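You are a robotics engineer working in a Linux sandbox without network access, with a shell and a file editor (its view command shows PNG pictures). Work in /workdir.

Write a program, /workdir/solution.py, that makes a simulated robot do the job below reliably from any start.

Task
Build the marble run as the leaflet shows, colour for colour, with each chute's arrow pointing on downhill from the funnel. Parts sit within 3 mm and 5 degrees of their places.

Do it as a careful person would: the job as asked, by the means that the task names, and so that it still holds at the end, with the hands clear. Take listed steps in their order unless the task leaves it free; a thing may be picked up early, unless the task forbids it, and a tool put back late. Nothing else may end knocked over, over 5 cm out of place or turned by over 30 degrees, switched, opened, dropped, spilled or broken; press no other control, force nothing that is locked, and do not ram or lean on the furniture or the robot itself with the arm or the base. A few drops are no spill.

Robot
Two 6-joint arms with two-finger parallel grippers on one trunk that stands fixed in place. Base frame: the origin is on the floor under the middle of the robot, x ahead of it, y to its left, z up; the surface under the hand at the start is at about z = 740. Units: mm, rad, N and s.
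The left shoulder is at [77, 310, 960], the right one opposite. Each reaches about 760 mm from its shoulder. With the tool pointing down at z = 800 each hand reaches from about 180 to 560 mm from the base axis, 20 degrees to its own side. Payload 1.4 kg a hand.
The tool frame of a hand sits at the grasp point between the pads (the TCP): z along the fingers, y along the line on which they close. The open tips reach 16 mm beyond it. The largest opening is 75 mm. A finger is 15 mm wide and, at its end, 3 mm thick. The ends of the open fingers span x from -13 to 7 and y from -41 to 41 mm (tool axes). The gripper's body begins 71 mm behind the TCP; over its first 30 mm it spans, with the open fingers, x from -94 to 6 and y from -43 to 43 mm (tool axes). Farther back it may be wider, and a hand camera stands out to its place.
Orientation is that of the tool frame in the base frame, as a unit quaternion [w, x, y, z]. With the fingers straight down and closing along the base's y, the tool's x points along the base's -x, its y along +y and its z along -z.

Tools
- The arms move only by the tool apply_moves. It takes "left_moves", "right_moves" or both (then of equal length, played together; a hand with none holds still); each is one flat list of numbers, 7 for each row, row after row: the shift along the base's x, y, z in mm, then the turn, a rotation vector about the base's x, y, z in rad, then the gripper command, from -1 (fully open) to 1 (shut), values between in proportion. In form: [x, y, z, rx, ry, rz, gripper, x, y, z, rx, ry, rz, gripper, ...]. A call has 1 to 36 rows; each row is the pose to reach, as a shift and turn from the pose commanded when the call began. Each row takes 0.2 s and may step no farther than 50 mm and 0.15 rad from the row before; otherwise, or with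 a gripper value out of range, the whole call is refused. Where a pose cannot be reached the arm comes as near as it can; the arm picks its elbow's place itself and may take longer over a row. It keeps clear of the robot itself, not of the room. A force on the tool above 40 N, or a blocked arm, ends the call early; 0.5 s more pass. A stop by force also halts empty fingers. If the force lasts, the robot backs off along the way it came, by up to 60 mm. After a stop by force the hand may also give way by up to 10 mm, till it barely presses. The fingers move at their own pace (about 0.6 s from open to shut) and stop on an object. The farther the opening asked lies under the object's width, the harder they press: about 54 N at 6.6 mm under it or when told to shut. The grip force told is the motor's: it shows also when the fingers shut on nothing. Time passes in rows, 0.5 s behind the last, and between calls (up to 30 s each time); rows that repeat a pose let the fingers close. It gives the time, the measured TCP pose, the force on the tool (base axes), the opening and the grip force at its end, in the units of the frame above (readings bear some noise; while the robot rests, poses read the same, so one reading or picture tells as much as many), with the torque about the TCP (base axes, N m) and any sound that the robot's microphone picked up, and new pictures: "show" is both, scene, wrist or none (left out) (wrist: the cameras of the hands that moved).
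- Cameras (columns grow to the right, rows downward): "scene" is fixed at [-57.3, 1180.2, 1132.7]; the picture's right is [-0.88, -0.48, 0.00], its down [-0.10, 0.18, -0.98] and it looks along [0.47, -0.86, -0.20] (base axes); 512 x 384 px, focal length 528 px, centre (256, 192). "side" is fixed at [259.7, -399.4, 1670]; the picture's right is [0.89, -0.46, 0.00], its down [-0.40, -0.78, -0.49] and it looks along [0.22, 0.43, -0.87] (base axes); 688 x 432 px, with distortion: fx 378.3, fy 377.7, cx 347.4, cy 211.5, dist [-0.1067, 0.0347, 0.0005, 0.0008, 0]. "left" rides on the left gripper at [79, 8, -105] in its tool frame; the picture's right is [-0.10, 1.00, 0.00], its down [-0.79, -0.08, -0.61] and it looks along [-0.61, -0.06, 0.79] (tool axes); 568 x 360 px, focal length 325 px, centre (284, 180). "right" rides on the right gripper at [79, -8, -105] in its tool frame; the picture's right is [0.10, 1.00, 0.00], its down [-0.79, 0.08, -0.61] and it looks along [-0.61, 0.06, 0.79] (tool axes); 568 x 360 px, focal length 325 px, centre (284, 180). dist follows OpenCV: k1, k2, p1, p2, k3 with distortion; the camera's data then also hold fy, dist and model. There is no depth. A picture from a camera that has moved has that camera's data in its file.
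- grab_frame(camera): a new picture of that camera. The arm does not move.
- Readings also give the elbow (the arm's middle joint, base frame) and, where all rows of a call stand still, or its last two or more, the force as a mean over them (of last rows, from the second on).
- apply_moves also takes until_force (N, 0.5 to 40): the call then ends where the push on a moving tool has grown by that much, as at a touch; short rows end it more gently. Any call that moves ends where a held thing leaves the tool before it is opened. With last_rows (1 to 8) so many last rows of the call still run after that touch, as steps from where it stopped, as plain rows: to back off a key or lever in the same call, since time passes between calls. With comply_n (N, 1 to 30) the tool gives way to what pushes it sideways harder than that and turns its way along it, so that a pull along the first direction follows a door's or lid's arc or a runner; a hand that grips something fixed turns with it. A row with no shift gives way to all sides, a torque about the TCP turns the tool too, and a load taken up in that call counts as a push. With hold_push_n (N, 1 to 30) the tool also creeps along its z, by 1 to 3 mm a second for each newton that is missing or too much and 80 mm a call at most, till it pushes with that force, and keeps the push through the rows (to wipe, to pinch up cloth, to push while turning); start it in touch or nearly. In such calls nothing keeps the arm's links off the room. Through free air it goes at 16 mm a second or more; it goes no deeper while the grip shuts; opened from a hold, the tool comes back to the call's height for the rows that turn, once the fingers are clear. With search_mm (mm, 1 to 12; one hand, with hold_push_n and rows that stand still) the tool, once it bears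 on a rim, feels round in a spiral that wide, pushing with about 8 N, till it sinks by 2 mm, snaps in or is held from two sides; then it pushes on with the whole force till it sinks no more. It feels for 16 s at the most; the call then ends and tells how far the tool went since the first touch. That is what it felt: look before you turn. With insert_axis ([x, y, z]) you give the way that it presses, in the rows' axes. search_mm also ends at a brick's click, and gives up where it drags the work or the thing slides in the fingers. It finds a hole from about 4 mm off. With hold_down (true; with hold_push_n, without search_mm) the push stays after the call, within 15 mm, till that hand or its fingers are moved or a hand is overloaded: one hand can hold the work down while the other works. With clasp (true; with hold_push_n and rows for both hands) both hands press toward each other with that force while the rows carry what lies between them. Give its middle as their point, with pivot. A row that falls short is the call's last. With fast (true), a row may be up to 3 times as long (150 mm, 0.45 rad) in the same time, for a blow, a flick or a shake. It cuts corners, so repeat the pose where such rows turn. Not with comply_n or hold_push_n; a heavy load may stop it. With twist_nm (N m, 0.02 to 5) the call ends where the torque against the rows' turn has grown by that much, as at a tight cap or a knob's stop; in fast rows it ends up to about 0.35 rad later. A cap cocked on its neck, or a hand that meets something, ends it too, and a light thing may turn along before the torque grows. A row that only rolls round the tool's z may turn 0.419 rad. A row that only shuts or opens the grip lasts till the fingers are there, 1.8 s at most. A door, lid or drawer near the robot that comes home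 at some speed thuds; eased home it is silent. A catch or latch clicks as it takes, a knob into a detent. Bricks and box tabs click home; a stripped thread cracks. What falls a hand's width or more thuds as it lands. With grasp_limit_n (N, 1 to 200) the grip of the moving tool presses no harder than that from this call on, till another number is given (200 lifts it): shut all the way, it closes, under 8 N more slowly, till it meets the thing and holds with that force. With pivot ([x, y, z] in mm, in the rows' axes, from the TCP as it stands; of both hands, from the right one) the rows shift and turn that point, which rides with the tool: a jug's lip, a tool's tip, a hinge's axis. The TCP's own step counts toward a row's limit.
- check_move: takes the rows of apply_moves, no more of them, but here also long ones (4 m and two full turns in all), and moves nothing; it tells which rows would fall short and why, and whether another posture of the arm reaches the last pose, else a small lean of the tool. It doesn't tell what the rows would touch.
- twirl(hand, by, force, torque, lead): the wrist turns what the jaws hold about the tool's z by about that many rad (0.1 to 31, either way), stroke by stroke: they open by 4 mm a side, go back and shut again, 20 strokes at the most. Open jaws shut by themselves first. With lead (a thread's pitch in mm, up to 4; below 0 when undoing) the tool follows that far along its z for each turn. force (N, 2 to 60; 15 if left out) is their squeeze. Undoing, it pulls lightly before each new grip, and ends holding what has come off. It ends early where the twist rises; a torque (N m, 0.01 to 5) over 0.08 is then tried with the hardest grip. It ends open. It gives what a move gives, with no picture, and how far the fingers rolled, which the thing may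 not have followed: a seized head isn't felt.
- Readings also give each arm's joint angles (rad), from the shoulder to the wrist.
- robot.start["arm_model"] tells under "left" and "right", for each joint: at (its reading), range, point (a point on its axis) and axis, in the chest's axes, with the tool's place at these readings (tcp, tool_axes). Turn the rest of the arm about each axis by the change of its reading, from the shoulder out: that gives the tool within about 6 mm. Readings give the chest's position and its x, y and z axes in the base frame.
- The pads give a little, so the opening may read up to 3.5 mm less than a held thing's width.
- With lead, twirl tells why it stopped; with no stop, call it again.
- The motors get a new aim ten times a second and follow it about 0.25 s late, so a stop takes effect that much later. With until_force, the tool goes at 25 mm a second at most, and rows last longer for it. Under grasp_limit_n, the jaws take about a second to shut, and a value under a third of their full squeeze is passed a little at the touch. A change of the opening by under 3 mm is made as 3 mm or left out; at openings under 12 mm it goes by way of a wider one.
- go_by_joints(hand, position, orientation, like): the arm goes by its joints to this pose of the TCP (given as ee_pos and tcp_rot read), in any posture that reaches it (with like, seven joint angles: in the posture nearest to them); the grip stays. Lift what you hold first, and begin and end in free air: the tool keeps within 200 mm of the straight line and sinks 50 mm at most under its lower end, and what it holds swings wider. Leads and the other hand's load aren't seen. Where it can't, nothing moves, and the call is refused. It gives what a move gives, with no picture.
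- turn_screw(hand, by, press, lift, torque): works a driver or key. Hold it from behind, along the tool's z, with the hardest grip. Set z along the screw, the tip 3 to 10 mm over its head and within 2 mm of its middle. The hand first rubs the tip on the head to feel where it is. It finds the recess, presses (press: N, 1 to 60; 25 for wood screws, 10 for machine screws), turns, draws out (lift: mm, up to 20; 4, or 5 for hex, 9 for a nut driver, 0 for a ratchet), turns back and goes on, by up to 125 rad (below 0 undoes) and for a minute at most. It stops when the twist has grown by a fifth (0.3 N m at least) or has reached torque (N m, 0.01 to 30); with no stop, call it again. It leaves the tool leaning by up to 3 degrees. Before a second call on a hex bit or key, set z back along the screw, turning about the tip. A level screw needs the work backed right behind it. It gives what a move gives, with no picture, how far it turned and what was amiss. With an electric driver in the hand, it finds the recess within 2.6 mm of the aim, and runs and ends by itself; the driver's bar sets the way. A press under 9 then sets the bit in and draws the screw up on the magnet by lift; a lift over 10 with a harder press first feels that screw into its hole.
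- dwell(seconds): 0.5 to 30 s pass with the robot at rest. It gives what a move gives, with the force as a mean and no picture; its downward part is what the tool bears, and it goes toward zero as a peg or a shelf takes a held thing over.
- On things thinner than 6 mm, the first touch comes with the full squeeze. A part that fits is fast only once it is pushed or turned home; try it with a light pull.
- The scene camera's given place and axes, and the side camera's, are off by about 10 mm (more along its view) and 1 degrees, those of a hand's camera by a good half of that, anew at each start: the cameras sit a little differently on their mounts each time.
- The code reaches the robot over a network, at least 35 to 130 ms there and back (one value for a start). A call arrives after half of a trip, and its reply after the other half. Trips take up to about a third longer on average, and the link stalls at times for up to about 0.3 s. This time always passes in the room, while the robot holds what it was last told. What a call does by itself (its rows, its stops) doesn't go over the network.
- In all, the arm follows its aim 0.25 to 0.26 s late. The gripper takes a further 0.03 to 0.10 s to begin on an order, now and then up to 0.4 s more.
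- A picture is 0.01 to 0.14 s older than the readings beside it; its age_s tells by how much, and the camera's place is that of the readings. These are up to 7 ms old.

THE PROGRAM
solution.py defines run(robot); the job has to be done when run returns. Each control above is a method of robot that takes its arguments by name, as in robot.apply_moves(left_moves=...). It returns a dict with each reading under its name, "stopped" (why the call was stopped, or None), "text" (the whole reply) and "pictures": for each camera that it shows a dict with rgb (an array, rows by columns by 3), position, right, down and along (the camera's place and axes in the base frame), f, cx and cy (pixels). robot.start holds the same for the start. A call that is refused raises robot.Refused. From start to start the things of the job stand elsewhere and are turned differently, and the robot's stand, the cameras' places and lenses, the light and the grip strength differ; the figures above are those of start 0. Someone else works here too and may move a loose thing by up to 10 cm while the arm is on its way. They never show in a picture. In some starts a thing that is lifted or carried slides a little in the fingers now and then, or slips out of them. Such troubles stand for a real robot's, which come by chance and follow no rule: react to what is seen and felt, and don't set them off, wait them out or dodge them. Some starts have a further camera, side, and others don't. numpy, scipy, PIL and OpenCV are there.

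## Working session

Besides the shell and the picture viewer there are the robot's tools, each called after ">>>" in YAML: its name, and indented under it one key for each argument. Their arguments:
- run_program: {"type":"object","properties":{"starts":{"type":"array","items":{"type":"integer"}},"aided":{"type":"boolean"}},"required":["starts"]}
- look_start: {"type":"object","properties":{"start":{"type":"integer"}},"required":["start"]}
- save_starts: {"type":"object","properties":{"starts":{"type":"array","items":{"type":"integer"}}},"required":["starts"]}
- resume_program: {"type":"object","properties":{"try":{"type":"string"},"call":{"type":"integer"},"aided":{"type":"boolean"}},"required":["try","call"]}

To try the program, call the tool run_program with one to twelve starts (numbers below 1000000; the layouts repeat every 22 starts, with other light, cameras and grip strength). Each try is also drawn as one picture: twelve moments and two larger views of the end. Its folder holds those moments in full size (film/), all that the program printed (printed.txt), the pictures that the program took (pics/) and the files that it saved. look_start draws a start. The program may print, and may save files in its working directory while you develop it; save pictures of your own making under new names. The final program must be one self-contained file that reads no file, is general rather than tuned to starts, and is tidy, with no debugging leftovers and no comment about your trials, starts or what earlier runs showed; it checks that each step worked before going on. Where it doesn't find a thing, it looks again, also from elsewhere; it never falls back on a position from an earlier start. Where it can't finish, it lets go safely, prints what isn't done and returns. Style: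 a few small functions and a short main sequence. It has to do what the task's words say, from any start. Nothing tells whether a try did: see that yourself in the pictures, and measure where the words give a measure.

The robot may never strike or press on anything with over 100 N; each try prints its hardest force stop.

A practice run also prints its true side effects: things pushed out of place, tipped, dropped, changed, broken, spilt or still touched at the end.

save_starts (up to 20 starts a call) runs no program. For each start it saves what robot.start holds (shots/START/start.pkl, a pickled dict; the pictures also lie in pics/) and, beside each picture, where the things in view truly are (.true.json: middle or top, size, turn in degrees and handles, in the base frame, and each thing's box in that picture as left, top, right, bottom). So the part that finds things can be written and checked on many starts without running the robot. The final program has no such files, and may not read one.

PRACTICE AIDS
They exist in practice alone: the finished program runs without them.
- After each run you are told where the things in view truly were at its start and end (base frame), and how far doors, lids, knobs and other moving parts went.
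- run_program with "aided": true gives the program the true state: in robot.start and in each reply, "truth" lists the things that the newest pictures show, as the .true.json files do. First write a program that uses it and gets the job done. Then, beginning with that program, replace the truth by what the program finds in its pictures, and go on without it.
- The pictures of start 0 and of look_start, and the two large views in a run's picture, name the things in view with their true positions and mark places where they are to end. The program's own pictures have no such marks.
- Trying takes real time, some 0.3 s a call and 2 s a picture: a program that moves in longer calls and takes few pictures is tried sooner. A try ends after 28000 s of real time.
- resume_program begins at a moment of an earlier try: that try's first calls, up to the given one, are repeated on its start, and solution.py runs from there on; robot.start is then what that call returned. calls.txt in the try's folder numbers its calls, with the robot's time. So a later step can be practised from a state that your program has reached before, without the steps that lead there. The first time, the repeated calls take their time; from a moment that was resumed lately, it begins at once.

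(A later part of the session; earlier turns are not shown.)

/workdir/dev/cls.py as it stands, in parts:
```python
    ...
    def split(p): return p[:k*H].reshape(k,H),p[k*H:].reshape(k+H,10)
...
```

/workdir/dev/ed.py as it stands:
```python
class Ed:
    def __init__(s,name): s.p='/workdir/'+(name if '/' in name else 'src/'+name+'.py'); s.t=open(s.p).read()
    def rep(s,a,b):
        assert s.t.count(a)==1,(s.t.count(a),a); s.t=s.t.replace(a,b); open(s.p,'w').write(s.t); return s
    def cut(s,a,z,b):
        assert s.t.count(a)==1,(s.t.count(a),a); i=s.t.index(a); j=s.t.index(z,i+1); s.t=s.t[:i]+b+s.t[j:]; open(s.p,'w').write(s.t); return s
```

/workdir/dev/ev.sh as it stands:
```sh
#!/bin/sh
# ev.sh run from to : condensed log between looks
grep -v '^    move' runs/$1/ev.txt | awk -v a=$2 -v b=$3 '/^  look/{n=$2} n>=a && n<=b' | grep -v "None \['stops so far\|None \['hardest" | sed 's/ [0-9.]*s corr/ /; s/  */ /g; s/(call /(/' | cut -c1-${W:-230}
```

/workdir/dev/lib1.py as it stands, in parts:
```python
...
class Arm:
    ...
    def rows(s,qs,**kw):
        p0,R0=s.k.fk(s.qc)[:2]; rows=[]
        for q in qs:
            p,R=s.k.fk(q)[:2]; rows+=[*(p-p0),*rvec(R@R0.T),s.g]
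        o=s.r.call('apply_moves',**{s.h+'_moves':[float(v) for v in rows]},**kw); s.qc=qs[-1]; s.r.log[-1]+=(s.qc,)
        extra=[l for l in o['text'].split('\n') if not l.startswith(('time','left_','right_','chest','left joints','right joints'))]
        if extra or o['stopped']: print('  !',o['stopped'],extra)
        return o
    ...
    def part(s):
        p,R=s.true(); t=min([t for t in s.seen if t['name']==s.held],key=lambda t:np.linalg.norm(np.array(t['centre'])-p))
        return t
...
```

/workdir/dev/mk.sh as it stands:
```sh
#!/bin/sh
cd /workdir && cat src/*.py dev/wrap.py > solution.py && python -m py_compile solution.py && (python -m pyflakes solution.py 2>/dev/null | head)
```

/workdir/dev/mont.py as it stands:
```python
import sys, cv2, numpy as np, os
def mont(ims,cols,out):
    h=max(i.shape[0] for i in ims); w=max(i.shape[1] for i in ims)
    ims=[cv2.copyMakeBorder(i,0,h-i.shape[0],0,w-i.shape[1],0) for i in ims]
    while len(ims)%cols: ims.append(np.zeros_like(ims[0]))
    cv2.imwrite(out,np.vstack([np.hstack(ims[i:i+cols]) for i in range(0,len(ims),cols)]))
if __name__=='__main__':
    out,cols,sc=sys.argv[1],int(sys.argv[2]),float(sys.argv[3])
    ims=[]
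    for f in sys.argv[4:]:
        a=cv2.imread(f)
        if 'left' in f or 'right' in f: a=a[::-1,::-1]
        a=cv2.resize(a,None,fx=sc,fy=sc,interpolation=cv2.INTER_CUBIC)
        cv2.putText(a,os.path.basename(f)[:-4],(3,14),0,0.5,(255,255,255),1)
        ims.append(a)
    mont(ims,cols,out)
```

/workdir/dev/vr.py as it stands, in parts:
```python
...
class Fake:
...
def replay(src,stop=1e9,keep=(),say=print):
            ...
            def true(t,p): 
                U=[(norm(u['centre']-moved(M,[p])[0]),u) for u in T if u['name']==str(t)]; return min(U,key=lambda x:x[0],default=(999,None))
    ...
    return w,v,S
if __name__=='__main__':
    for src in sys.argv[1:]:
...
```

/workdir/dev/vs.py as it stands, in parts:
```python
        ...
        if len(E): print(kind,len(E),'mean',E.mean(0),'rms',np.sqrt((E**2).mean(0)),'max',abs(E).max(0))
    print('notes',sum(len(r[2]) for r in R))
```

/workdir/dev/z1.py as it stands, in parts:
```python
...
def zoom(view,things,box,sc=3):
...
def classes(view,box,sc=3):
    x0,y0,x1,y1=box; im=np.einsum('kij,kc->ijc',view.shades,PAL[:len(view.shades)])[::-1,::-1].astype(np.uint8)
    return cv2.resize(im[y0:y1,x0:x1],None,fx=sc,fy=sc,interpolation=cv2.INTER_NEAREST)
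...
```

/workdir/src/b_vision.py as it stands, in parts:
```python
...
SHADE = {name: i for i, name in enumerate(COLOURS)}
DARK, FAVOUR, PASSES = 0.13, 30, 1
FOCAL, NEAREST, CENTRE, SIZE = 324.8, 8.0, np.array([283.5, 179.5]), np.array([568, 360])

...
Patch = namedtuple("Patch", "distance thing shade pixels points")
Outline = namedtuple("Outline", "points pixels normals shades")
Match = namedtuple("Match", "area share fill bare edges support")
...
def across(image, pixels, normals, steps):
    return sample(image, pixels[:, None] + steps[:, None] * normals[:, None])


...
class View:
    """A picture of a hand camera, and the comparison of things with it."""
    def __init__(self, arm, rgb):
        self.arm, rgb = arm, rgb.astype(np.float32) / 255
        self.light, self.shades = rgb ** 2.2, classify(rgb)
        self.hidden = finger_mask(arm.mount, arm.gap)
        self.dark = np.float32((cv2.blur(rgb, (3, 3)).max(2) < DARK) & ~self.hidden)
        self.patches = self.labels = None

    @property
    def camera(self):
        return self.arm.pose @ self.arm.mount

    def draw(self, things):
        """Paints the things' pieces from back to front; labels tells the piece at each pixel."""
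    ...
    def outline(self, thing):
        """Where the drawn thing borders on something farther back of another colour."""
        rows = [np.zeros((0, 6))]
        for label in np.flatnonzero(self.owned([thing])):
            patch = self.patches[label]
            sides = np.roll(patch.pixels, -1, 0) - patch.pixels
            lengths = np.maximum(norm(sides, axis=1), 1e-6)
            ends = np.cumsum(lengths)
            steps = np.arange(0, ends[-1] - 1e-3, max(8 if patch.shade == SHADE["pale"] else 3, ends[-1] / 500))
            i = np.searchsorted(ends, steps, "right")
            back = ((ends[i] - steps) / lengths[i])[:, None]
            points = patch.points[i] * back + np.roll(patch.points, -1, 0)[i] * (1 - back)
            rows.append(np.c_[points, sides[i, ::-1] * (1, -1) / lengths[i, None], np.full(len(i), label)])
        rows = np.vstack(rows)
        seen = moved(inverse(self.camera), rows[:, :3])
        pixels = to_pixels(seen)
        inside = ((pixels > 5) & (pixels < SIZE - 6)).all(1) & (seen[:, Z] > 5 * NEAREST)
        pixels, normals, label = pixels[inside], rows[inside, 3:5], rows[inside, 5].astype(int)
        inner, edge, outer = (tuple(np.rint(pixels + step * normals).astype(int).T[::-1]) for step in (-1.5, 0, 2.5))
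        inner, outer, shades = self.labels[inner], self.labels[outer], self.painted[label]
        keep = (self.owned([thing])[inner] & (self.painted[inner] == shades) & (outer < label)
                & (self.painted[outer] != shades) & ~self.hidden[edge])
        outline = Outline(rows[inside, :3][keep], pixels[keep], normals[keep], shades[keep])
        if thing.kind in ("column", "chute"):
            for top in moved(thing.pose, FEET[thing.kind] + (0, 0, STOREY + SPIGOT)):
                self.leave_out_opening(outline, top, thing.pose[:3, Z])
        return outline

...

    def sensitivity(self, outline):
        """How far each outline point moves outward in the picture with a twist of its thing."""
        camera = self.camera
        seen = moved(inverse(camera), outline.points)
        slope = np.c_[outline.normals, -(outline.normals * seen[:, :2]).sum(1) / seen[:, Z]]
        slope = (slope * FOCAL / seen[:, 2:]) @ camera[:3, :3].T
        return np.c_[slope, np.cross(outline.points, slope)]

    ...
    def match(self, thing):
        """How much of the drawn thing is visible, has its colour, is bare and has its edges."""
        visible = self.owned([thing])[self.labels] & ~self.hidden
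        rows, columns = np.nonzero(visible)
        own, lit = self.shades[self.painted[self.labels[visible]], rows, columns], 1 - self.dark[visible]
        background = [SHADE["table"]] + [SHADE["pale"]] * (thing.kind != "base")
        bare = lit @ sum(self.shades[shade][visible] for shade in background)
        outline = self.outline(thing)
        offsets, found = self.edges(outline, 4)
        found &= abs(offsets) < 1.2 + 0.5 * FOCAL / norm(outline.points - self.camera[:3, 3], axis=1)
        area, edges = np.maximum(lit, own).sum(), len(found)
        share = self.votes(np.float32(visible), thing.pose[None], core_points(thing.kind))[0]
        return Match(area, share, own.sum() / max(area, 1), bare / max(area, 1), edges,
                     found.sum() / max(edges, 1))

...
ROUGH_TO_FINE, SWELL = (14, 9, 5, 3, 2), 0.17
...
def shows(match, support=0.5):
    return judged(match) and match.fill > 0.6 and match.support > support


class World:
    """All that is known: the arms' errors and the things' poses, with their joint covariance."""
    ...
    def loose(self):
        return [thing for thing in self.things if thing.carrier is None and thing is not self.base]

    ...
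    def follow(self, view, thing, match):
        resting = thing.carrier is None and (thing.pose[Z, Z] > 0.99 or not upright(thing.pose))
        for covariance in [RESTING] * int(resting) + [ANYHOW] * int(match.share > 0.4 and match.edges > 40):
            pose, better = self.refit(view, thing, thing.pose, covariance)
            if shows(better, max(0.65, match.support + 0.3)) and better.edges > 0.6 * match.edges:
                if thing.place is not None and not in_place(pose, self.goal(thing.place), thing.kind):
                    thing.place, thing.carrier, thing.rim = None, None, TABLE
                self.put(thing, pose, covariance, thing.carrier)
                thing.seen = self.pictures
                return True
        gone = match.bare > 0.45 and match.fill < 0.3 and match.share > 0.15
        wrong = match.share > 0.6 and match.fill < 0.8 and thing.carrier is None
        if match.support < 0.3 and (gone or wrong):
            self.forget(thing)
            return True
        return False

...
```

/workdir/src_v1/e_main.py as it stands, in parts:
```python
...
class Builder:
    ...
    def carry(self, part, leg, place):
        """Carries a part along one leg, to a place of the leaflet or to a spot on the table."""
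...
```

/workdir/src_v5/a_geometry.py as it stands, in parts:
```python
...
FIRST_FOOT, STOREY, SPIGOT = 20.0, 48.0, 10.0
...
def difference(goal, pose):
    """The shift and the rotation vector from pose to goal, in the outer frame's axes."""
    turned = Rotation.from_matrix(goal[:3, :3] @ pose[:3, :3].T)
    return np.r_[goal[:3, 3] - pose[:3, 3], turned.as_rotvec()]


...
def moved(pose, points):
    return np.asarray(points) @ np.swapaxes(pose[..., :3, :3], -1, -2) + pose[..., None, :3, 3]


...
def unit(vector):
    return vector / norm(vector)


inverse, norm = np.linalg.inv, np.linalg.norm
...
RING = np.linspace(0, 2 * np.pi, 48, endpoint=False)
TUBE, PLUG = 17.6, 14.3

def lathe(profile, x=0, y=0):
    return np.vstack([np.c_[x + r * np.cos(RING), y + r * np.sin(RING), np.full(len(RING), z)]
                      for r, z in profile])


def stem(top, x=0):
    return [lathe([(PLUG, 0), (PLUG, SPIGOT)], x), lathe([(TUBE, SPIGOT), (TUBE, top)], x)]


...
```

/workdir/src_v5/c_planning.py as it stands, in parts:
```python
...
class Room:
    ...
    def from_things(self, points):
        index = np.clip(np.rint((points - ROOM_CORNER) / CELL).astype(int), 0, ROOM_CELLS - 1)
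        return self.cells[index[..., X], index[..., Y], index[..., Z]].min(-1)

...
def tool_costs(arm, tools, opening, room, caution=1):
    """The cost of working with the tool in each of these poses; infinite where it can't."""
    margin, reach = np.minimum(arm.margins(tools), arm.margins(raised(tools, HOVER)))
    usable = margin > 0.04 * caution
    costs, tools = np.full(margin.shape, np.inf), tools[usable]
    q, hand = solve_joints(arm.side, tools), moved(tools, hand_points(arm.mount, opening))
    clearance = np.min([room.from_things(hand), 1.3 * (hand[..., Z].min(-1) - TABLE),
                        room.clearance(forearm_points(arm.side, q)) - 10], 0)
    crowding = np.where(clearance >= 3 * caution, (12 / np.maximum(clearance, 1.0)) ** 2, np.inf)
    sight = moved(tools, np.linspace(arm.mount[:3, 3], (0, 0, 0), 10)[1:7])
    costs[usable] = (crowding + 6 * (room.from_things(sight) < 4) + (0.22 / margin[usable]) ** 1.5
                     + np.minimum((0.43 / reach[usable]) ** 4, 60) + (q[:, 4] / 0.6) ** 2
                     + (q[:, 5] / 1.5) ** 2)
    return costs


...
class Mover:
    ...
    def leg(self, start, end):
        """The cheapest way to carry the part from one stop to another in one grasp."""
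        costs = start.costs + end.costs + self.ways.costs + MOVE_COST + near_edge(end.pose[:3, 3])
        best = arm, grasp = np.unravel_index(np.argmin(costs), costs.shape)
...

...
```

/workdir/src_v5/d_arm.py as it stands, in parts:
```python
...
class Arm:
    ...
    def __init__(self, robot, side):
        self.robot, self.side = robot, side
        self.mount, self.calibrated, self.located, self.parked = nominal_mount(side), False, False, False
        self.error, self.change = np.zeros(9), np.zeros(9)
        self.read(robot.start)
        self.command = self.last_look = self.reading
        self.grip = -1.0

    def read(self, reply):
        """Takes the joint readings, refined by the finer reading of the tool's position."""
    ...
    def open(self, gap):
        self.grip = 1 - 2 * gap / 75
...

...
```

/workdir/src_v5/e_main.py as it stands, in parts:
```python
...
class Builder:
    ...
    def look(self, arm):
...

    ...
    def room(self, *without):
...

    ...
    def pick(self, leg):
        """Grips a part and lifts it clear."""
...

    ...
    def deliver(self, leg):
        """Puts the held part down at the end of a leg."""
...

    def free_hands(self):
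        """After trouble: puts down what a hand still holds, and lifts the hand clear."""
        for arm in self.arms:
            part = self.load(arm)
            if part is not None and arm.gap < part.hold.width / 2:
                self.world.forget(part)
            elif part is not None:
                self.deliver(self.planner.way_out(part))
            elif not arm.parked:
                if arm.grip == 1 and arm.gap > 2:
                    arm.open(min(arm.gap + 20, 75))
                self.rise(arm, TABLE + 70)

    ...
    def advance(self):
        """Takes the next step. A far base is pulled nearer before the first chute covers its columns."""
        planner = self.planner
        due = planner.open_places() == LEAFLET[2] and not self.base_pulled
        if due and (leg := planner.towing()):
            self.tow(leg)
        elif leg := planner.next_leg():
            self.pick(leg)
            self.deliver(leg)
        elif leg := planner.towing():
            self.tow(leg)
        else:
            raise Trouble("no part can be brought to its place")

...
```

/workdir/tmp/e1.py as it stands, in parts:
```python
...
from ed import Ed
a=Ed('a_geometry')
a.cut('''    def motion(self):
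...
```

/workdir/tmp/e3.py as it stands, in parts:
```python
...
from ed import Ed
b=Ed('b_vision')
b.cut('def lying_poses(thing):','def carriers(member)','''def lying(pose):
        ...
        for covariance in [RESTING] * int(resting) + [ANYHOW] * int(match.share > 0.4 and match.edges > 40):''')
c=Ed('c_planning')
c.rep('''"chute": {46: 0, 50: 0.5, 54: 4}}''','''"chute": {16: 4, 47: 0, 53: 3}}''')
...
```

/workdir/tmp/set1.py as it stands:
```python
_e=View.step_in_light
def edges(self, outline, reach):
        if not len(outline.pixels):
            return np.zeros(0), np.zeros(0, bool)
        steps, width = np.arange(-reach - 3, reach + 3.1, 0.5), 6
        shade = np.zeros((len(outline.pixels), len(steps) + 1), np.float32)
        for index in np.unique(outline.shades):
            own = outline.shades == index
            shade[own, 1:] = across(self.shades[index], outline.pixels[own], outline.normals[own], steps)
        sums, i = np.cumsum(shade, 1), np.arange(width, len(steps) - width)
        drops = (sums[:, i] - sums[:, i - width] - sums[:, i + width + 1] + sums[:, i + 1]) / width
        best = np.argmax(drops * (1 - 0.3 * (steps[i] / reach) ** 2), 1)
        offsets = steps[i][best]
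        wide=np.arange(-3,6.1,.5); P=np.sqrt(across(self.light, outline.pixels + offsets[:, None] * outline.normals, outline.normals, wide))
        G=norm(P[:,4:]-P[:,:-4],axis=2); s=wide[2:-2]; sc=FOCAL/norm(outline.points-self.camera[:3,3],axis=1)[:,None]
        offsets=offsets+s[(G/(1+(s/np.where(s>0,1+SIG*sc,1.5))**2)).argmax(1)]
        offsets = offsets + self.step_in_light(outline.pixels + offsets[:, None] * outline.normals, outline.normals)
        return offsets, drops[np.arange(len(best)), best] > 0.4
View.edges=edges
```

```bash
cd /workdir; export OPENBLAS_NUM_THREADS=1; python - <<'E'
import sys; sys.path.insert(0,'dev')
from ed import Ed
e=Ed('b_vision')
e.cut('''        offsets = steps[i][best]
        for _ in range(PASSES):''','''    def sensitivity''','''        offsets = steps[i][best]
        offsets += self.sharpest_step(outline, offsets)
        offsets += self.middle_of_step(outline, offsets)
        return offsets, drops[np.arange(len(best)), best] > 0.4

    def scale(self, outline):
        """The pixels to a millimetre at each outline point."""
        return FOCAL / norm(outline.points - self.camera[:3, 3], axis=1)

    def profiles(self, outline, offsets, steps):
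        return across(self.light, outline.pixels + offsets[:, None] * outline.normals, outline.normals, steps)

    def sharpest_step(self, outline, offsets):
        """How far on the light changes most: a glossy flank loses its colour before it ends."""
        steps = np.arange(-3, 6.1, 0.5)
        light, steps = np.sqrt(self.profiles(outline, offsets, steps)), steps[2:-2]
        likely = np.where(steps > 0, 1 + self.scale(outline)[:, None], 1.5)
        return steps[np.argmax(norm(light[:, 4:] - light[:, :-4], axis=2) / (1 + (steps / likely) ** 2), 1)]

    def middle_of_step(self, outline, offsets):
        """How far on the light is half way from what is inside to what is outside."""
        light = self.profiles(outline, offsets, np.arange(-2.5, 2.6, 0.25))
        light = light - light[:, -2:].mean(1, keepdims=True)
        step = light[:, :2].mean(1, keepdims=True)
        share = np.clip((light * step).sum(2) / ((step * step).sum(2) + 1e-8), 0, 1)
        return 0.25 * (share.sum(1) - share[:, [0, -1]].mean(1)) - 2.5

''')
e.rep('DARK, FAVOUR, PASSES = 0.13, 30, 1\n','DARK, FAVOUR = 0.13, 30\n')
e.rep('''        camera = self.camera
        upward = outline.normals @ camera[Z, :2]
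        scale = FOCAL / norm(outline.points - camera[:3, 3], axis=1)
''','''        upward, scale = outline.normals @ self.camera[Z, :2], self.scale(outline)
''')
e.rep('''1.2 + 0.5 * FOCAL / norm(outline.points - self.camera[:3, 3], axis=1)''','''1.2 + 0.5 * self.scale(outline)''')
e.rep('''            if shows(better, max(0.65, match.support + 0.3)) and better.edges > 0.6 * match.edges:
''','''            sunk = thing.place is not None and pose[Z, 3] < thing.pose[Z, 3] - 4
            if shows(better, max(0.65, match.support + 0.3)) and better.edges > 0.6 * match.edges and not sunk:
''')
e=Ed('c_planning')
e.rep('''    costs[usable] = (crowding + 6 * (room.from_things(sight) < 4) + (0.22 / margin[usable]) ** 1.5
''','''    tried = sum((norm(tools[:, :3, 3] - pose[:3, 3], axis=1) < 70) & (tools[:, :3, Z] @ pose[:3, Z] > 0.985)
                for pose in arm.setbacks)
    costs[usable] = (crowding + 6 * (room.from_things(sight) < 4) + 4 * tried + (0.22 / margin[usable]) ** 1.5
''')
e=Ed('d_arm')
e.rep('''        self.grip = -1.0
''','''        self.grip, self.setbacks = -1.0, []
''')
e=Ed('e_main')
e.rep('''            self.pick(leg)
            self.deliver(leg)
''','''            self.carry(leg)
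''')
e.rep('''    def free_hands(self):''','''    def carry(self, leg):
        """Moves a part. The pose in which that fails is noted, for another one to be tried."""
        try:
            self.pick(leg)
            self.deliver(leg)
        except Trouble:
            leg.arm.setbacks.append(leg.arm.pose)
            raise

    def free_hands(self):''')
E
sh dev/mk.sh; python dev/vs.py -n runs/028_start64 runs/028_start46 runs/028_start62 runs/026_start4 runs/026_start11 runs/025_start4 | cut -c1-200; python dev/p1.py 3 | tail -5
```

```text
028_start64 15 7
   27 l held blue column err [ 0.6 -0.2  0.9] tilt 3/0
028_start46 15 4
   5 r FALSE +yellow funnel(685,254,752 tilt62) d4
   10 r FALSE -yellow funnel(684,254,752 tilt62)
   38 r held yellow column err [-7.6  1.9  2.2] tilt 5/0
   50 l held green column err [ -0.    0.2 -14.1] tilt 2/1
028_start62 14 2
   177 l held pink turret err [ 2.6 -1.  -3.6] tilt 10/14 FALSE -pink turret(667,-308,739)
   182 l askew pink turret(599,20,739) FALSE +purple chute(464,-83,739) d4
   183 l askew pink turret(599,20,740) ARROW purple chute 8 FALSE +green column(562,84,739) d14
   184 r askew pink turret(598,21,740)
   185 r askew pink turret(598,22,740)
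   187 r askew pink turret(599,22,740)
   189 r askew pink turret(599,23,740)
   190 l askew pink turret(598,21,740)
026_start4 15 0
   2 l FALSE +teal chute(653,-212,740) d42
   10 r FALSE +pink turret(511,311,753 tilt71) d9
   22 l held yellow funnel err [-1.1 -0.7 -2.7] tilt 0/1
   47 l FALSE +pink turret(487,248,739) d9
026_start11 15 0
   11 r FALSE +pink turret(440,-316,739) d9
   13 TAKE of unknown pink turret
   14 r FALSE -pink turret(440,-316,739)
   16 r held pink turret err [-2.5  0.8 -2.7] tilt 69/71
   21 TAKE of unknown pink turret
   29 r FALSE +teal chute(601,-226,739) d7
   34 l FALSE +yellow funnel(404,17,808 tilt177) d16
025_start4 14 0
column 18 mean [-0.    0.25 -0.42  0.  ] rms [1.53 0.9  0.67 0.  ] max [2.65 3.23 1.44 0.  ]
chute 4 mean [ 0.78 -0.16 -0.27 -0.25] rms [1.26 0.41 0.32 0.76] max [1.67 0.69 0.55 1.24]
notes 40
  pink turret (('blue',), 4) 10 r p48 z28 (701,-218,740) c14 m0.73 j0.0,0.0 > (571,-19,952) c15 m0.76 j-0.0,-0.0
  pink turret (('green',), 2) 9 l p31 z30 (540,290,740) c14 m1.23 j0.0,0.0 > (491,113,856) c15 m1.00 j0.0,0.1
  pink turret (('yellow',), 3) 9 l p38 z30 (406,-162,740) c14 m0.99 j-0.0,-0.0 > (465,6,904) c15 m0.99 j-0.0,-0.0
  yellow funnel (('red',), 4) 9 l p50 z63 (723,270,740) c40 m0.67 j-0.1,-0.1 > (598,87,952) c40 m0.75 j-0.1,-0.0
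  legs 16 time 9.9
```

```bash
cd /workdir; export OPENBLAS_NUM_THREADS=1; python dev/z1.py 028_start46:50:185:80:385:320 028_start46:38:185:80:385:320 028_start44:27:185:80:385:320; W=200 sh dev/ev.sh 028_start46 45 53
```

```text
 look 45 (130) l [-0. -0.2 -0.1] 0.1deg
 homed 0.8 [ 0.5 0. -0.7]
 look 46 (133) l [-0.5 -0.6 -1.3] 0.2deg held s0.91 chg 1.5mm 0.4deg viserr [-1.5 2.3 -1. ]
 picked gap 34.8
 look 47 (135) l [-1.4 1.8 1.1] 0.2deg held s0.83 chg 1.3mm 0.1deg viserr [-0.9 0.8 -0.9]
 look 48 (137) l [0.1 0.1 0.4] 0.1deg held s0.92 chg 1.7mm 2.5deg viserr [-0.4 -0.3 -0.5]
 look 49 (142) l [-0.5 -1.1 -1.1] 0.1deg held s0.93 chg 0.0mm 0.1deg viserr [-0.4 -0.2 -0.4]
 homed 0.9 [ 0.2 0.7 0.1 -0.4 0.3 0. ]
 look 50 (145) l [ 0.1 -0.4 1.7] 0.1deg held s0.92 chg 0.3mm 0.1deg viserr [ 0. 0.1 -1.2]
 look 51 (148) l [-0.4 -0.7 -2.5] 0.2deg ?red column a989 v0.62 f0.70 s0.52 held s0.76 chg 13.3mm 1.9deg viserr [ 0.4 -1. -14.6]
 look 52 (151) l [ 0.6 -0.4 0.9] 0.1deg ?red column a1298 v0.69 f0.77 s0.52 held s0.76 chg 0.4mm 0.2deg viserr [ 0.7 -2. -13.7]
 homed 0.6 [ 0.2 0.5 -0. 0.3 0. 0. ]
 look 53 (154) l [0.1 0.5 0.4] 0.0deg ?red column a1345 v0.68 f0.76 s0.54 held s0.84 chg 0.5mm 0.4deg viserr [ 0.4 -1.8 -14.6]
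```

View /workdir/tmp/m.png

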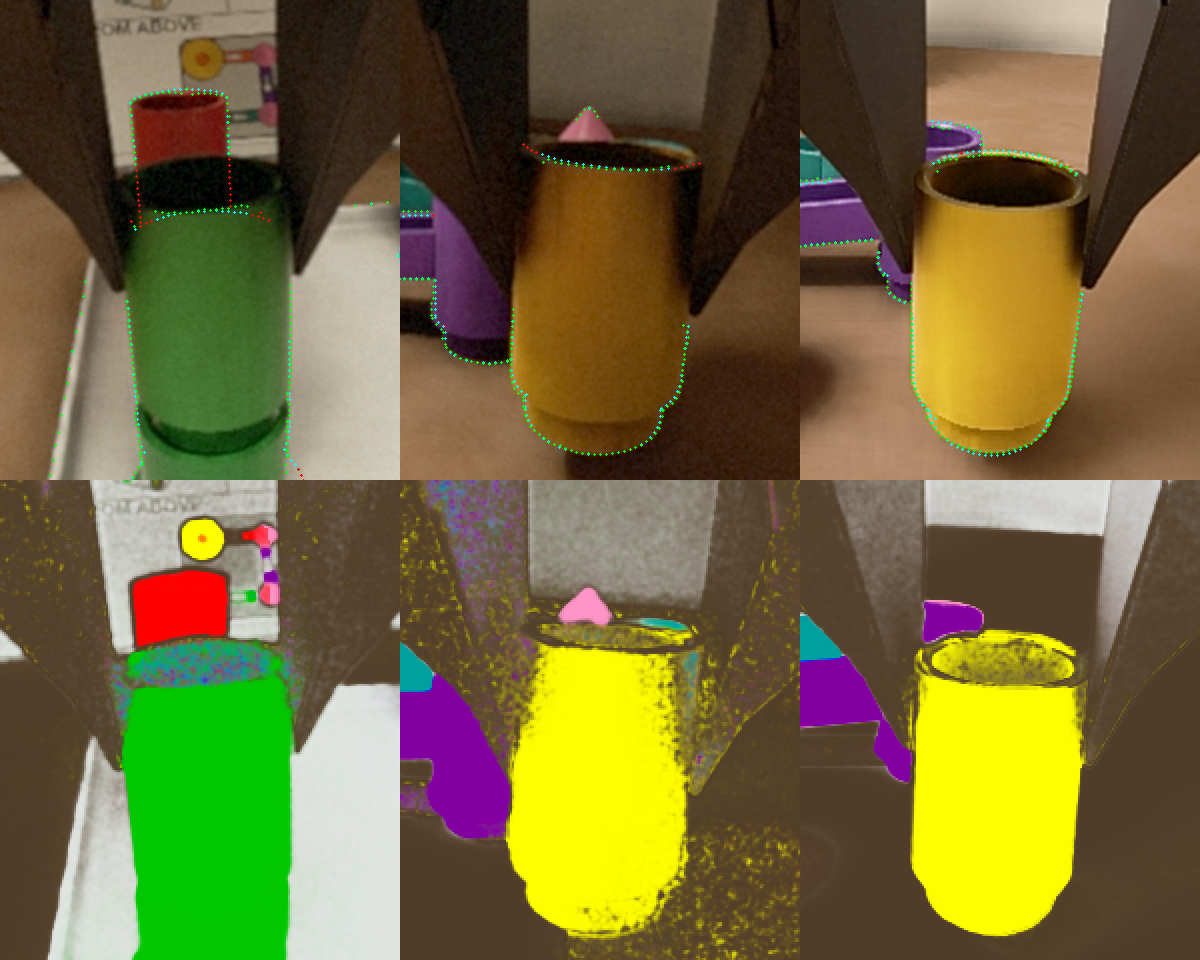

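```bash
cd /workdir; export OPENBLAS_NUM_THREADS=1; cat > dev/q2.py <<'E'
"""q2.py runs...: every accepted slip with its scores and the true error before and after."""
import sys; sys.path.insert(0,'dev')
from vr import *
from multiprocessing import Pool
_f=World.follow_load; OUT=[]
def fl(w,v,part,match):
    p0=part.pose; r=_f(w,v,part,match)
    if r:
        v.draw(w.things); m=v.match(part); d=difference(part.pose,p0)
        OUT.append('%d %s s%.2f/e%d/f%.2f>s%.2f/e%d/f%.2f d%s a%.0f first=%d'%(w.pictures,part,match.support,match.edges,match.fill,m.support,m.edges,m.fill,d[:3],np.degrees(norm(d[3:])),part.seen<0))
    return r
World.follow_load=fl
def one(src):
    OUT.clear(); replay(src,say=lambda *a:OUT.append('      '+' '.join(map(str,a))[:120]) if 'held' in str(a) else 0); return src,list(OUT)
if __name__=='__main__':
    for s,o in Pool(2).map(one,sys.argv[1:],1): print(s,*o,sep='\n  ')
E
python dev/q2.py $(ls -d runs/028_* runs/027_* | grep -v "start49\|start62")
```

```text
runs/027_start10
  9 red column s0.74/e96/f0.94>s0.91/e95/f0.93 d[0.9 0.1 0.3] a3 first=1
        32 r held yellow column err [-4.2 -0.4  2.6] tilt 0/0
  58 red column s0.74/e93/f0.93>s0.91/e93/f0.92 d[ 0.8 -0.2  0.9] a5 first=1
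        58 l held red column err [-2.5  1.5  1.3] tilt 4/0
        60 l held red column err [-3.3  2.   1.2] tilt 4/0
        124 l held orange chute err [ 0.1 -0.8 -3. ] tilt 1/2
        163 l held yellow funnel err [ 0.4 -0.8 -2.8] tilt 1/1
runs/027_start12
  32 blue column s0.77/e87/f0.98>s1.00/e85/f0.99 d[-1.9  1.3 -0.5] a5 first=0
        32 l held blue column err [-1.9 -0.1 -0.6] tilt 5/0
        33 l held blue column err [-3.   0.2  0.9] tilt 6/1
  48 green column s0.82/e71/f0.99>s0.97/e73/f0.99 d[ 1.9 -0.9 -1.2] a5 first=0
        48 l held green column err [-0.7  0.3 -1.2] tilt 5/1
        49 l held green column err [-0.5  0.8 -1.2] tilt 4/1
  150 yellow funnel s0.45/e198/f0.92>s0.71/e205/f0.94 d[-0.8 -0.3 -1.4] a6 first=1
runs/027_start15
  9 red column s0.73/e93/f0.94>s0.91/e93/f0.93 d[ 0.9 -0.3  0.4] a4 first=1
        9 l held red column err [ 2.2  0.3 -1.7] tilt 4/0
        16 l held red column err [-0.9  2.9  0.4] tilt 3/0
  50 blue column s0.79/e101/f0.95>s0.95/e102/f0.96 d[ 2.6  1.2 -1.2] a6 first=0
        50 r held blue column err [-0.   0.3 -0.7] tilt 8/1
        51 r held blue column err [-0.7  0.3 -0.9] tilt 6/0
        52 r held blue column err [-0.4  0.4 -0.7] tilt 6/1
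        152 l held yellow funnel err [-0.4  0.8 -0.3] tilt 1/6
        153 l held yellow funnel err [-0.9  0.5  0.5] tilt 2/5
        154 l held yellow funnel err [-0.6  0.7 -0.2] tilt 1/6
runs/027_start8
        156 l held yellow funnel err [-2.5  0.2 -2.7] tilt 1/1
        157 l held yellow funnel err [-2.  -0.1 -2.6] tilt 0/0
runs/028_start44
  27 yellow column s0.63/e103/f0.94>s0.95/e104/f0.96 d[ 4.1  0.3 -0.7] a11 first=1
        27 r held yellow column err [-7.3  1.2 -0.3] tilt 11/0
        28 r held yellow column err [-2.8 -1.5 -1. ] tilt 1/10
        29 r held yellow column err [-2.1 -1.2 -1.1] tilt 0/11
        30 r held yellow column err [-2.7 -2.1 -1. ] tilt 0/11
        31 r held yellow column err [-1.5 -1.2 -1.2] tilt 0/11
  54 red column s0.75/e80/f0.95>s0.87/e79/f0.95 d[-0.5  0.2 -0. ] a1 first=0
        106 l held orange chute err [ 2.4 -3.7 -3. ] tilt 2/2
runs/028_start45
  32 green column s0.83/e104/f0.98>s0.97/e104/f0.99 d[ 1.4 -0.1 -0.3] a6 first=1
        32 l held green column err [-1.5 -0.7 -0.4] tilt 6/0
        33 l held green column err [-1.8  1.  -0.6] tilt 5/1
        34 l held green column err [-1.3  0.8 -0.3] tilt 5/1
        35 l held green column err [-1.9  0.3 -0.3] tilt 5/1
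        36 l held green column err [-1.5  0.5 -1.4] tilt 4/1
        37 l held green column err [-1.3  1.  -0.9] tilt 5/1
        38 l held green column err [-1.  -0.1 -1.4] tilt 5/1
        39 l held green column err [-1.4  0.3 -0.6] tilt 6/0
        40 l held green column err [-1.3  0.1 -0.3] tilt 5/0
        41 l held green column err [-1.4  1.  -1.1] tilt 4/1
        42 l held green column err [-2.2  0.5 -1. ] tilt 5/1
        43 l held green column err [-1.6  0.9 -1.1] tilt 5/1
runs/028_start46
  38 yellow column s0.69/e93/f0.92>s0.90/e93/f0.91 d[0.4 0.1 0.8] a7 first=1
        38 r held yellow column err [-7.6  1.9  2.2] tilt 5/0
        39 r held yellow column err [-2.6 -1.1  1.3] tilt 4/1
        40 r held yellow column err [-2.6 -1.1  0.5] tilt 4/0
        41 r held yellow column err [-2.5 -1.1 -0.1] tilt 5/1
        42 r held yellow column err [-2.  -1.2  0.4] tilt 4/1
  50 green column s0.70/e64/f0.99>s0.88/e80/f0.99 d[ -1.    1.  -13.1] a2 first=0
        50 l held green column err [ -0.    0.2 -14.1] tilt 2/1
        51 l held green column err [ -0.8  -0.1 -14.7] tilt 1/2
        52 l held green column err [ -1.8  -0.1 -13.7] tilt 1/1
        53 l held green column err [ -1.4   0.  -14.6] tilt 1/1
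runs/028_start55
  25 yellow column s0.76/e103/f0.94>s0.91/e104/f0.96 d[ 3.3  0.6 -1.3] a8 first=1
        25 r held yellow column err [-4.6 -1.   0.2] tilt 7/0
        26 r held yellow column err [-2.9 -1.5 -0. ] tilt 0/7
        27 r held yellow column err [-2.9 -1.9 -0.5] tilt 0/7
        28 r held yellow column err [-2.5 -0.9 -0.6] tilt 1/7
        29 r held yellow column err [-3.  -1.5 -1.3] tilt 0/7
        30 r held yellow column err [-3.1 -1.4 -0.8] tilt 1/7
        31 r held yellow column err [-2.  -1.  -0.7] tilt 0/7
  56 red column s0.55/e77/f0.90>s0.99/e79/f0.94 d[ 0.3 -0.  -3.5] a2 first=0
runs/028_start58
  28 yellow column s0.72/e103/f0.94>s0.93/e103/f0.95 d[-1.5 -0.1 -0.3] a5 first=1
        28 r held yellow column err [0.6 1.2 1.4] tilt 5/0
  29 yellow column s0.66/e88/f0.89>s0.96/e90/f0.89 d[ 2.4  1.6 -0.8] a7 first=1
runs/028_start60
  36 green column s0.76/e46/f0.95>s0.98/e46/f0.96 d[-0.4  0.3 -0.5] a1 first=1
runs/028_start61
  71 teal chute s0.76/e216/f0.97>s0.92/e217/f0.98 d[ 2.4 -1.1 -0.8] a1 first=1
runs/028_start63
runs/028_start64
  27 blue column s0.73/e101/f0.97>s0.95/e101/f0.99 d[-0.1  0.  -0.7] a3 first=1
        27 l held blue column err [ 0.6 -0.2  0.9] tilt 3/0
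        28 l held blue column err [-1.1  0.5  0.5] tilt 4/0
        29 l held blue column err [-1.4  1.1  0.7] tilt 0/4
        32 l held blue column err [-0.3  1.2  1. ] tilt 1/4
runs/028_start65
  34 green column s0.80/e83/f0.97>s1.00/e81/f0.98 d[ 0.2 -0.1 -0.9] a0 first=0
```

```bash
cd /workdir; export OPENBLAS_NUM_THREADS=1; cat > dev/q3.py <<'E'
"""q3.py run:look...: the held part before follow_load, zoomed, with class map."""
import sys; sys.path.insert(0,'dev')
from z1 import *
from multiprocessing import Pool
_f=World.recheck; R={}
def recheck(w,v):
    if w.pictures==R['n']:
        box=(225,125,345,315); R['im']=np.vstack([zoom(v,w.things,box,3)[:,:],classes(v,box,3)[:260]])
    return _f(w,v)
World.recheck=recheck
def one(spec):
    r,n=spec.split(':'); R['n']=int(n); replay('runs/'+r,int(n),say=lambda *a:0); return R['im']
if __name__=='__main__':
    cv2.imwrite('tmp/m.png',np.hstack(Pool(2).map(one,sys.argv[1:],1)))
E
python dev/q3.py 027_start10:58 027_start12:32 027_start15:50 028_start45:32 028_start55:25
```

```text
(no output)
```

View /workdir/tmp/m.png

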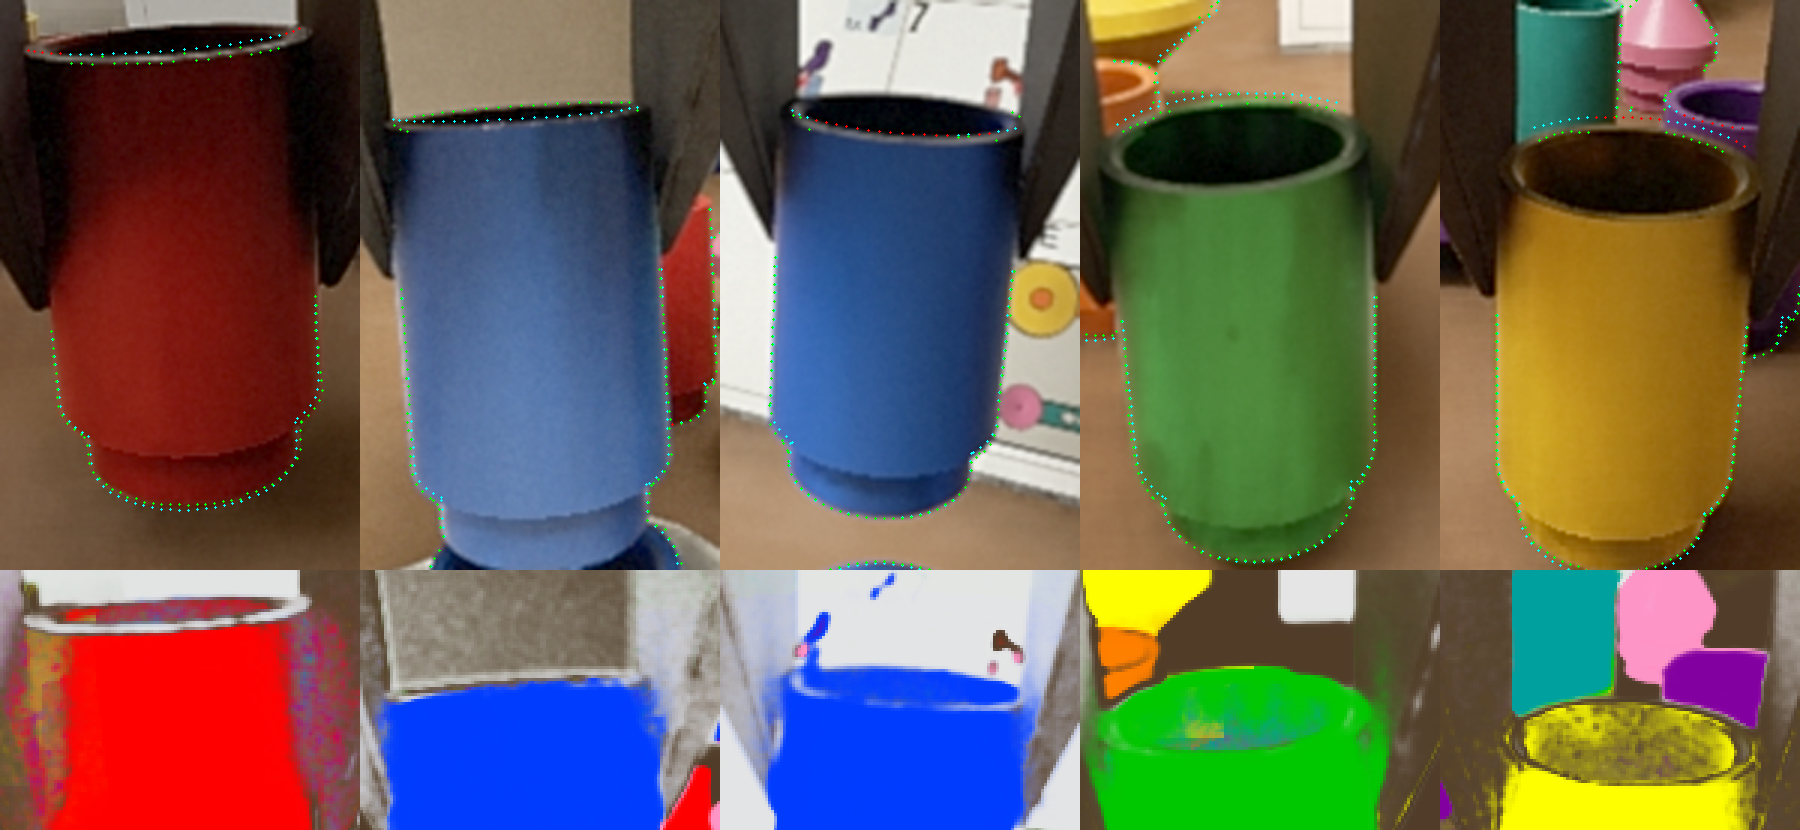

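```bash
cd /workdir; export OPENBLAS_NUM_THREADS=1; cat > dev/q4.py <<'E'
"""q4.py runs...: outline residuals (mm) of close, loose, upright parts by zone and elevation."""
import sys; sys.path.insert(0,'dev')
from vr import *
from multiprocessing import Pool
_f=World.check_arrows; OUT=[]
def ca(w,v):
    v.draw(w.things)
    for t in w.loose():
        d=moved(t.pose,[(0,0,29)])[0]-v.camera[:3,3]
        if norm(d)<175 and t.pose[2,2]>.9995 and t.kind in('column','turret') and t.seen==w.pictures:
            keep=View.leave_out_opening; View.leave_out_opening=lambda *a:0; o=v.outline(t); View.leave_out_opening=keep
            off,f=v.edges(o,5); off=(off-SWELL)/v.scale(o); z=moved(inverse(t.pose),o.points)[:,2]; up=o.normals@v.camera[2,:2]; up=up/norm(v.camera[2,:2])
            zones=dict(top=(z>55)&(up>.9),bottom=(z<.1)&(up<-.9),shoulder=(abs(z-10)<.1)&(up<-.4),spig=(z>.5)&(z<9.5)&(abs(up)<.4),flank=(z>11)&(z<(57 if t.kind=='column' else 21))&(abs(up)<.4),bdiag=(z<.1)&(up>-.7),tdiag=(z>57)&(up<.75))
            e=lambda h:np.degrees(np.arcsin(-unit(moved(t.pose,[(0,0,h)])[0]-v.camera[:3,3])[2]))
            OUT.append((t.kind,t.colour,e(58),e(0),*[np.median(off[m&f]) if (m&f).sum()>1 else np.nan for m in zones.values()]))
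    return _f(w,v)
World.check_arrows=ca
def one(src):
    OUT.clear(); replay(src,say=lambda *a:0); return list(OUT)
if __name__=='__main__':
    R=sum(Pool(2).map(one,sys.argv[1:],1),[]); pickle.dump(R,open('tmp/q4.pkl','wb')); np.set_printoptions(precision=2)
    import warnings; warnings.simplefilter('ignore')
    print('top bottom shoulder spig flank bdiag tdiag')
    for kind in('column','turret'):
        A=np.array([r[2:] for r in R if r[0]==kind])
        for a,b in((-20,5),(5,12),(12,20),(20,28),(28,36),(36,45),(45,90)):
            m=(A[:,0]>a)&(A[:,0]<=b)
            if m.any(): print(kind,a,b,m.sum(),'e0 %.0f'%A[m,1].mean(),np.nanmedian(A[m,2:],0),np.nanstd(A[m,2:],0),np.isnan(A[m,2]).sum())
E
python dev/q4.py $(ls -d runs/028_* runs/027_* | grep -v "start49\|start62"); cat runs/028_start44/../../start0/pics/000_left.json | head -0; python - <<'E'
import json,glob
f=glob.glob('shots/0/pics/*left*.true.json')[0]; print(open(f).read()[:700])
E
```

```text
top bottom shoulder spig flank bdiag tdiag
column -20 5 155 e0 19 [-0.22 -0.39  0.06 -0.04  0.04 -0.69  0.01] [0.24 0.42 0.28 0.3  0.07 0.41 0.1 ] 0
column 5 12 59 e0 31 [-0.38 -0.94  0.11  0.18  0.02 -0.6  -0.04] [0.48 0.49 0.37 0.21 0.08 0.19 0.19] 3
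column 12 20 94 e0 36 [-0.25 -1.    0.1   0.24  0.05 -0.44  0.08] [0.51 0.34 0.32 0.25 0.11 0.27 0.32] 1
column 20 28 43 e0 42 [ 0.03 -0.57  0.17  0.65  0.05 -0.35  0.15] [0.29 0.53 0.42 0.39 0.13 0.15 0.11] 1
column 28 36 45 e0 50 [ 0.15 -0.24  0.17   nan  0.16 -0.04  0.16] [0.26 0.   0.24  nan 0.17 0.93 0.14] 0
column 36 45 14 e0 57 [ 0.11   nan   nan   nan -0.     nan  0.11] [0.22  nan  nan  nan 0.49  nan 0.5 ] 0
column 45 90 9 e0 64 [0.23  nan  nan  nan 0.09  nan 0.23] [0.13  nan  nan  nan 0.16  nan 0.26] 0
turret -20 5 112 e0 20 [ 0.07 -0.51 -0.01  0.23  0.15 -0.71   nan] [0.24 0.54 0.23 0.26 0.22 0.41  nan] 29
turret 5 12 68 e0 32 [ 0.01 -1.01  0.28  0.44  0.37 -0.38   nan] [0.45 0.33 0.21 0.15 0.21 0.24  nan] 13
turret 12 20 49 e0 36 [ 0.1  -0.82  0.2   0.43  0.41 -0.47   nan] [0.3  0.34 0.19 0.24 0.17 0.29  nan] 12
turret 20 28 44 e0 44 [ 0.04 -0.74  0.35  1.09  0.71 -0.3    nan] [0.18 0.39 0.13 0.29 0.17 0.28  nan] 7
turret 28 36 19 e0 51 [ 0.03 -0.1   0.56   nan   nan  0.06   nan] [0.16 0.   0.    nan  nan 0.    nan] 5
turret 36 45 8 e0 57 [0.05  nan  nan  nan  nan  nan  nan] [0.1 nan nan nan nan nan nan] 1
turret 45 90 1 e0 67 [0.09  nan  nan  nan  nan  nan  nan] [ 0. nan nan nan nan nan nan] 0
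{"time_s": 0.0, "things": [{"name": "marble run base", "centre": [574.0, 42.0, 755.0], "size": [190.0, 190.0, 30.0], "yaw": -95.0, "tilt": 0, "foot_top_z": [740.0, 770.0], "box": [0, 216, 119, 299]}, {"name": "red column", "centre": [483.0, 208.0, 769.0], "size": [35.0, 35.0, 58.0], "yaw": -56.0, "tilt": 0, "foot_top_z": [740.0, 798.0], "box": [110, 201, 149, 245]}, {"name": "red column", "centre": [692.0, -102.0, 769.0], "size": [35.0, 35.0, 58.0], "yaw": -77.0, "tilt": 0, "foot_top_z": [740.0, 798.0], "box": [0, 300, 36, 338]}, {"name": "red column", "centre": [470.0, 402.0, 769.0], "size": [35.0, 35.0, 58.0], "yaw": -125.0, "tilt": 0, "foot_top_z": [740.0, 798.0], "box": [251, 179, 279, 2
```

```bash
cd /workdir; export OPENBLAS_NUM_THREADS=1; python - <<'E'
import sys; sys.path.insert(0,'dev')
from ed import Ed
e=Ed('a_geometry')
e.rep('''    return [lathe([(PLUG, 0), (PLUG, SPIGOT)], x), lathe([(TUBE, SPIGOT), (TUBE, top)], x)]''',
'''    return [lathe([(PLUG - CHAMFER, 0), (PLUG, CHAMFER), (PLUG, SPIGOT)], x),
            lathe([(TUBE, SPIGOT), (TUBE, top)], x)]''')
e.rep('TUBE, PLUG = 17.6, 14.3','TUBE, PLUG, CHAMFER = 17.6, 14.4, 1.3')
e=Ed('b_vision')
e.cut('''        outline = Outline(rows[inside, :3][keep]''','''    def edges(self''','''        points = rows[inside, :3][keep]
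        hollow = (moved(inverse(thing.pose), points)[:, Z] > STOREY + SPIGOT - 0.1)
        return Outline(points, pixels[keep], normals[keep], shades[keep], hollow)

''')
e.rep('"points pixels normals shades")','"points pixels normals shades hollow")')
e.rep('''        sums, i = np.cumsum(shade, 1)''','''        opening = across(self.dim, outline.pixels, outline.normals, steps) * outline.hollow[:, None]
        shade[:, 1:] = np.maximum(shade[:, 1:], opening)
        sums, i = np.cumsum(shade, 1)''')
e.rep('''        self.patches = self.labels = None
''','''        self.dim = np.float32((cv2.blur(rgb, (3, 3)).max(2) < DIM) & ~self.hidden)
        self.patches = self.labels = None
''')
e.rep('DARK, FAVOUR = 0.13, 30','DARK, DIM, FAVOUR = 0.13, 0.13, 30')
e=Ed('dev/q4.py'); e.rep('keep=View.leave_out_opening; View.leave_out_opening=lambda *a:0; o=v.outline(t); View.leave_out_opening=keep','o=v.outline(t)')
e.rep('bottom=(z<.1)','bottom=(z<1.4)').rep('spig=(z>.5)','spig=(z>1.5)').rep('bdiag=(z<.1)','bdiag=(z<1.4)')
e=Ed('dev/vs.py')
e.rep("    print('notes',sum(len(r[2]) for r in R))","    print('notes',sum(len(r[2]) for r in R),'held',sum('held' in n for r in R for n in r[2]),'false',sum('FALSE' in n or 'UNSEAT' in n for r in R for n in r[2]))")
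E
A=$(ls -d runs/028_* runs/027_* | grep -v "start49\|start62"); python dev/q4.py $A; python dev/vs.py $A
```

```text
top bottom shoulder spig flank bdiag tdiag
column -20 5 155 e0 19 [-0.15 -0.17 -0.16 -0.14  0.02 -0.14  0.01] [0.19 0.4  0.31 0.33 0.06 0.31 0.1 ] 0
column 5 12 58 e0 31 [-0.09 -0.54 -0.08  0.09  0.01 -0.19  0.08] [0.42 0.31 0.45 0.19 0.06 0.14 0.22] 1
column 12 20 98 e0 36 [-0.13 -0.25 -0.03  0.22  0.02 -0.15  0.1 ] [0.43 0.3  0.3  0.36 0.11 0.09 0.21] 1
column 20 28 42 e0 42 [ 0.06 -0.07  0.04  0.87  0.06 -0.1   0.16] [0.3  0.19 0.34 0.45 0.12 0.05 0.11] 1
column 28 36 45 e0 50 [ 0.12 -0.03  0.08   nan  0.14 -0.    0.14] [0.29 0.   0.3   nan 0.17 0.94 0.17] 0
column 36 45 14 e0 57 [0.13  nan  nan  nan 0.01  nan 0.15] [0.2   nan  nan  nan 0.34  nan 0.17] 0
column 45 90 9 e0 64 [0.21  nan  nan  nan 0.04  nan 0.27] [0.13  nan  nan  nan 0.14  nan 0.23] 0
turret -20 5 112 e0 20 [ 0.1  -0.35 -0.08  0.12  0.12  0.02   nan] [0.24 0.47 0.2  0.25 0.2  0.24  nan] 29
turret 5 12 66 e0 32 [ 0.12 -0.36  0.18  0.29  0.36  0.03   nan] [0.42 0.27 0.12 0.15 0.21 0.1   nan] 12
turret 12 20 50 e0 36 [ 0.11 -0.19  0.12  0.4   0.43 -0.03   nan] [0.3  0.24 0.11 0.22 0.19 0.09  nan] 12
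turret 20 28 46 e0 44 [ 0.02 -0.04  0.23  0.61  0.46  0.03   nan] [0.18 0.38 0.1  0.29 0.18 0.1   nan] 6
turret 28 36 18 e0 51 [-0.07  0.18  0.3    nan   nan  0.1    nan] [0.16 0.   0.    nan  nan 0.    nan] 5
turret 36 45 9 e0 57 [-0.02   nan   nan   nan   nan   nan   nan] [0.1 nan nan nan nan nan nan] 1
turret 45 90 1 e0 67 [0.05  nan  nan  nan  nan  nan  nan] [ 0. nan nan nan nan nan nan] 0
column 94 mean [-0.48 -0.07 -0.46  0.  ] rms [1.43 0.49 0.68 0.  ] max [3.15 1.27 1.65 0.  ]
turret 37 mean [-0.75 -0.15  0.21  0.  ] rms [1.07 0.44 0.4  0.  ] max [1.99 1.26 1.02 0.  ]
funnel 12 mean [-0.17 -0.04 -1.22  0.  ] rms [1.11 0.55 1.4  0.  ] max [2.43 1.29 2.48 0.  ]
chute 36 mean [-0.15  0.07 -0.16 -0.32] rms [0.77 0.43 0.47 0.61] max [1.43 1.05 1.05 1.35]
notes 21 held 19 false 0
```

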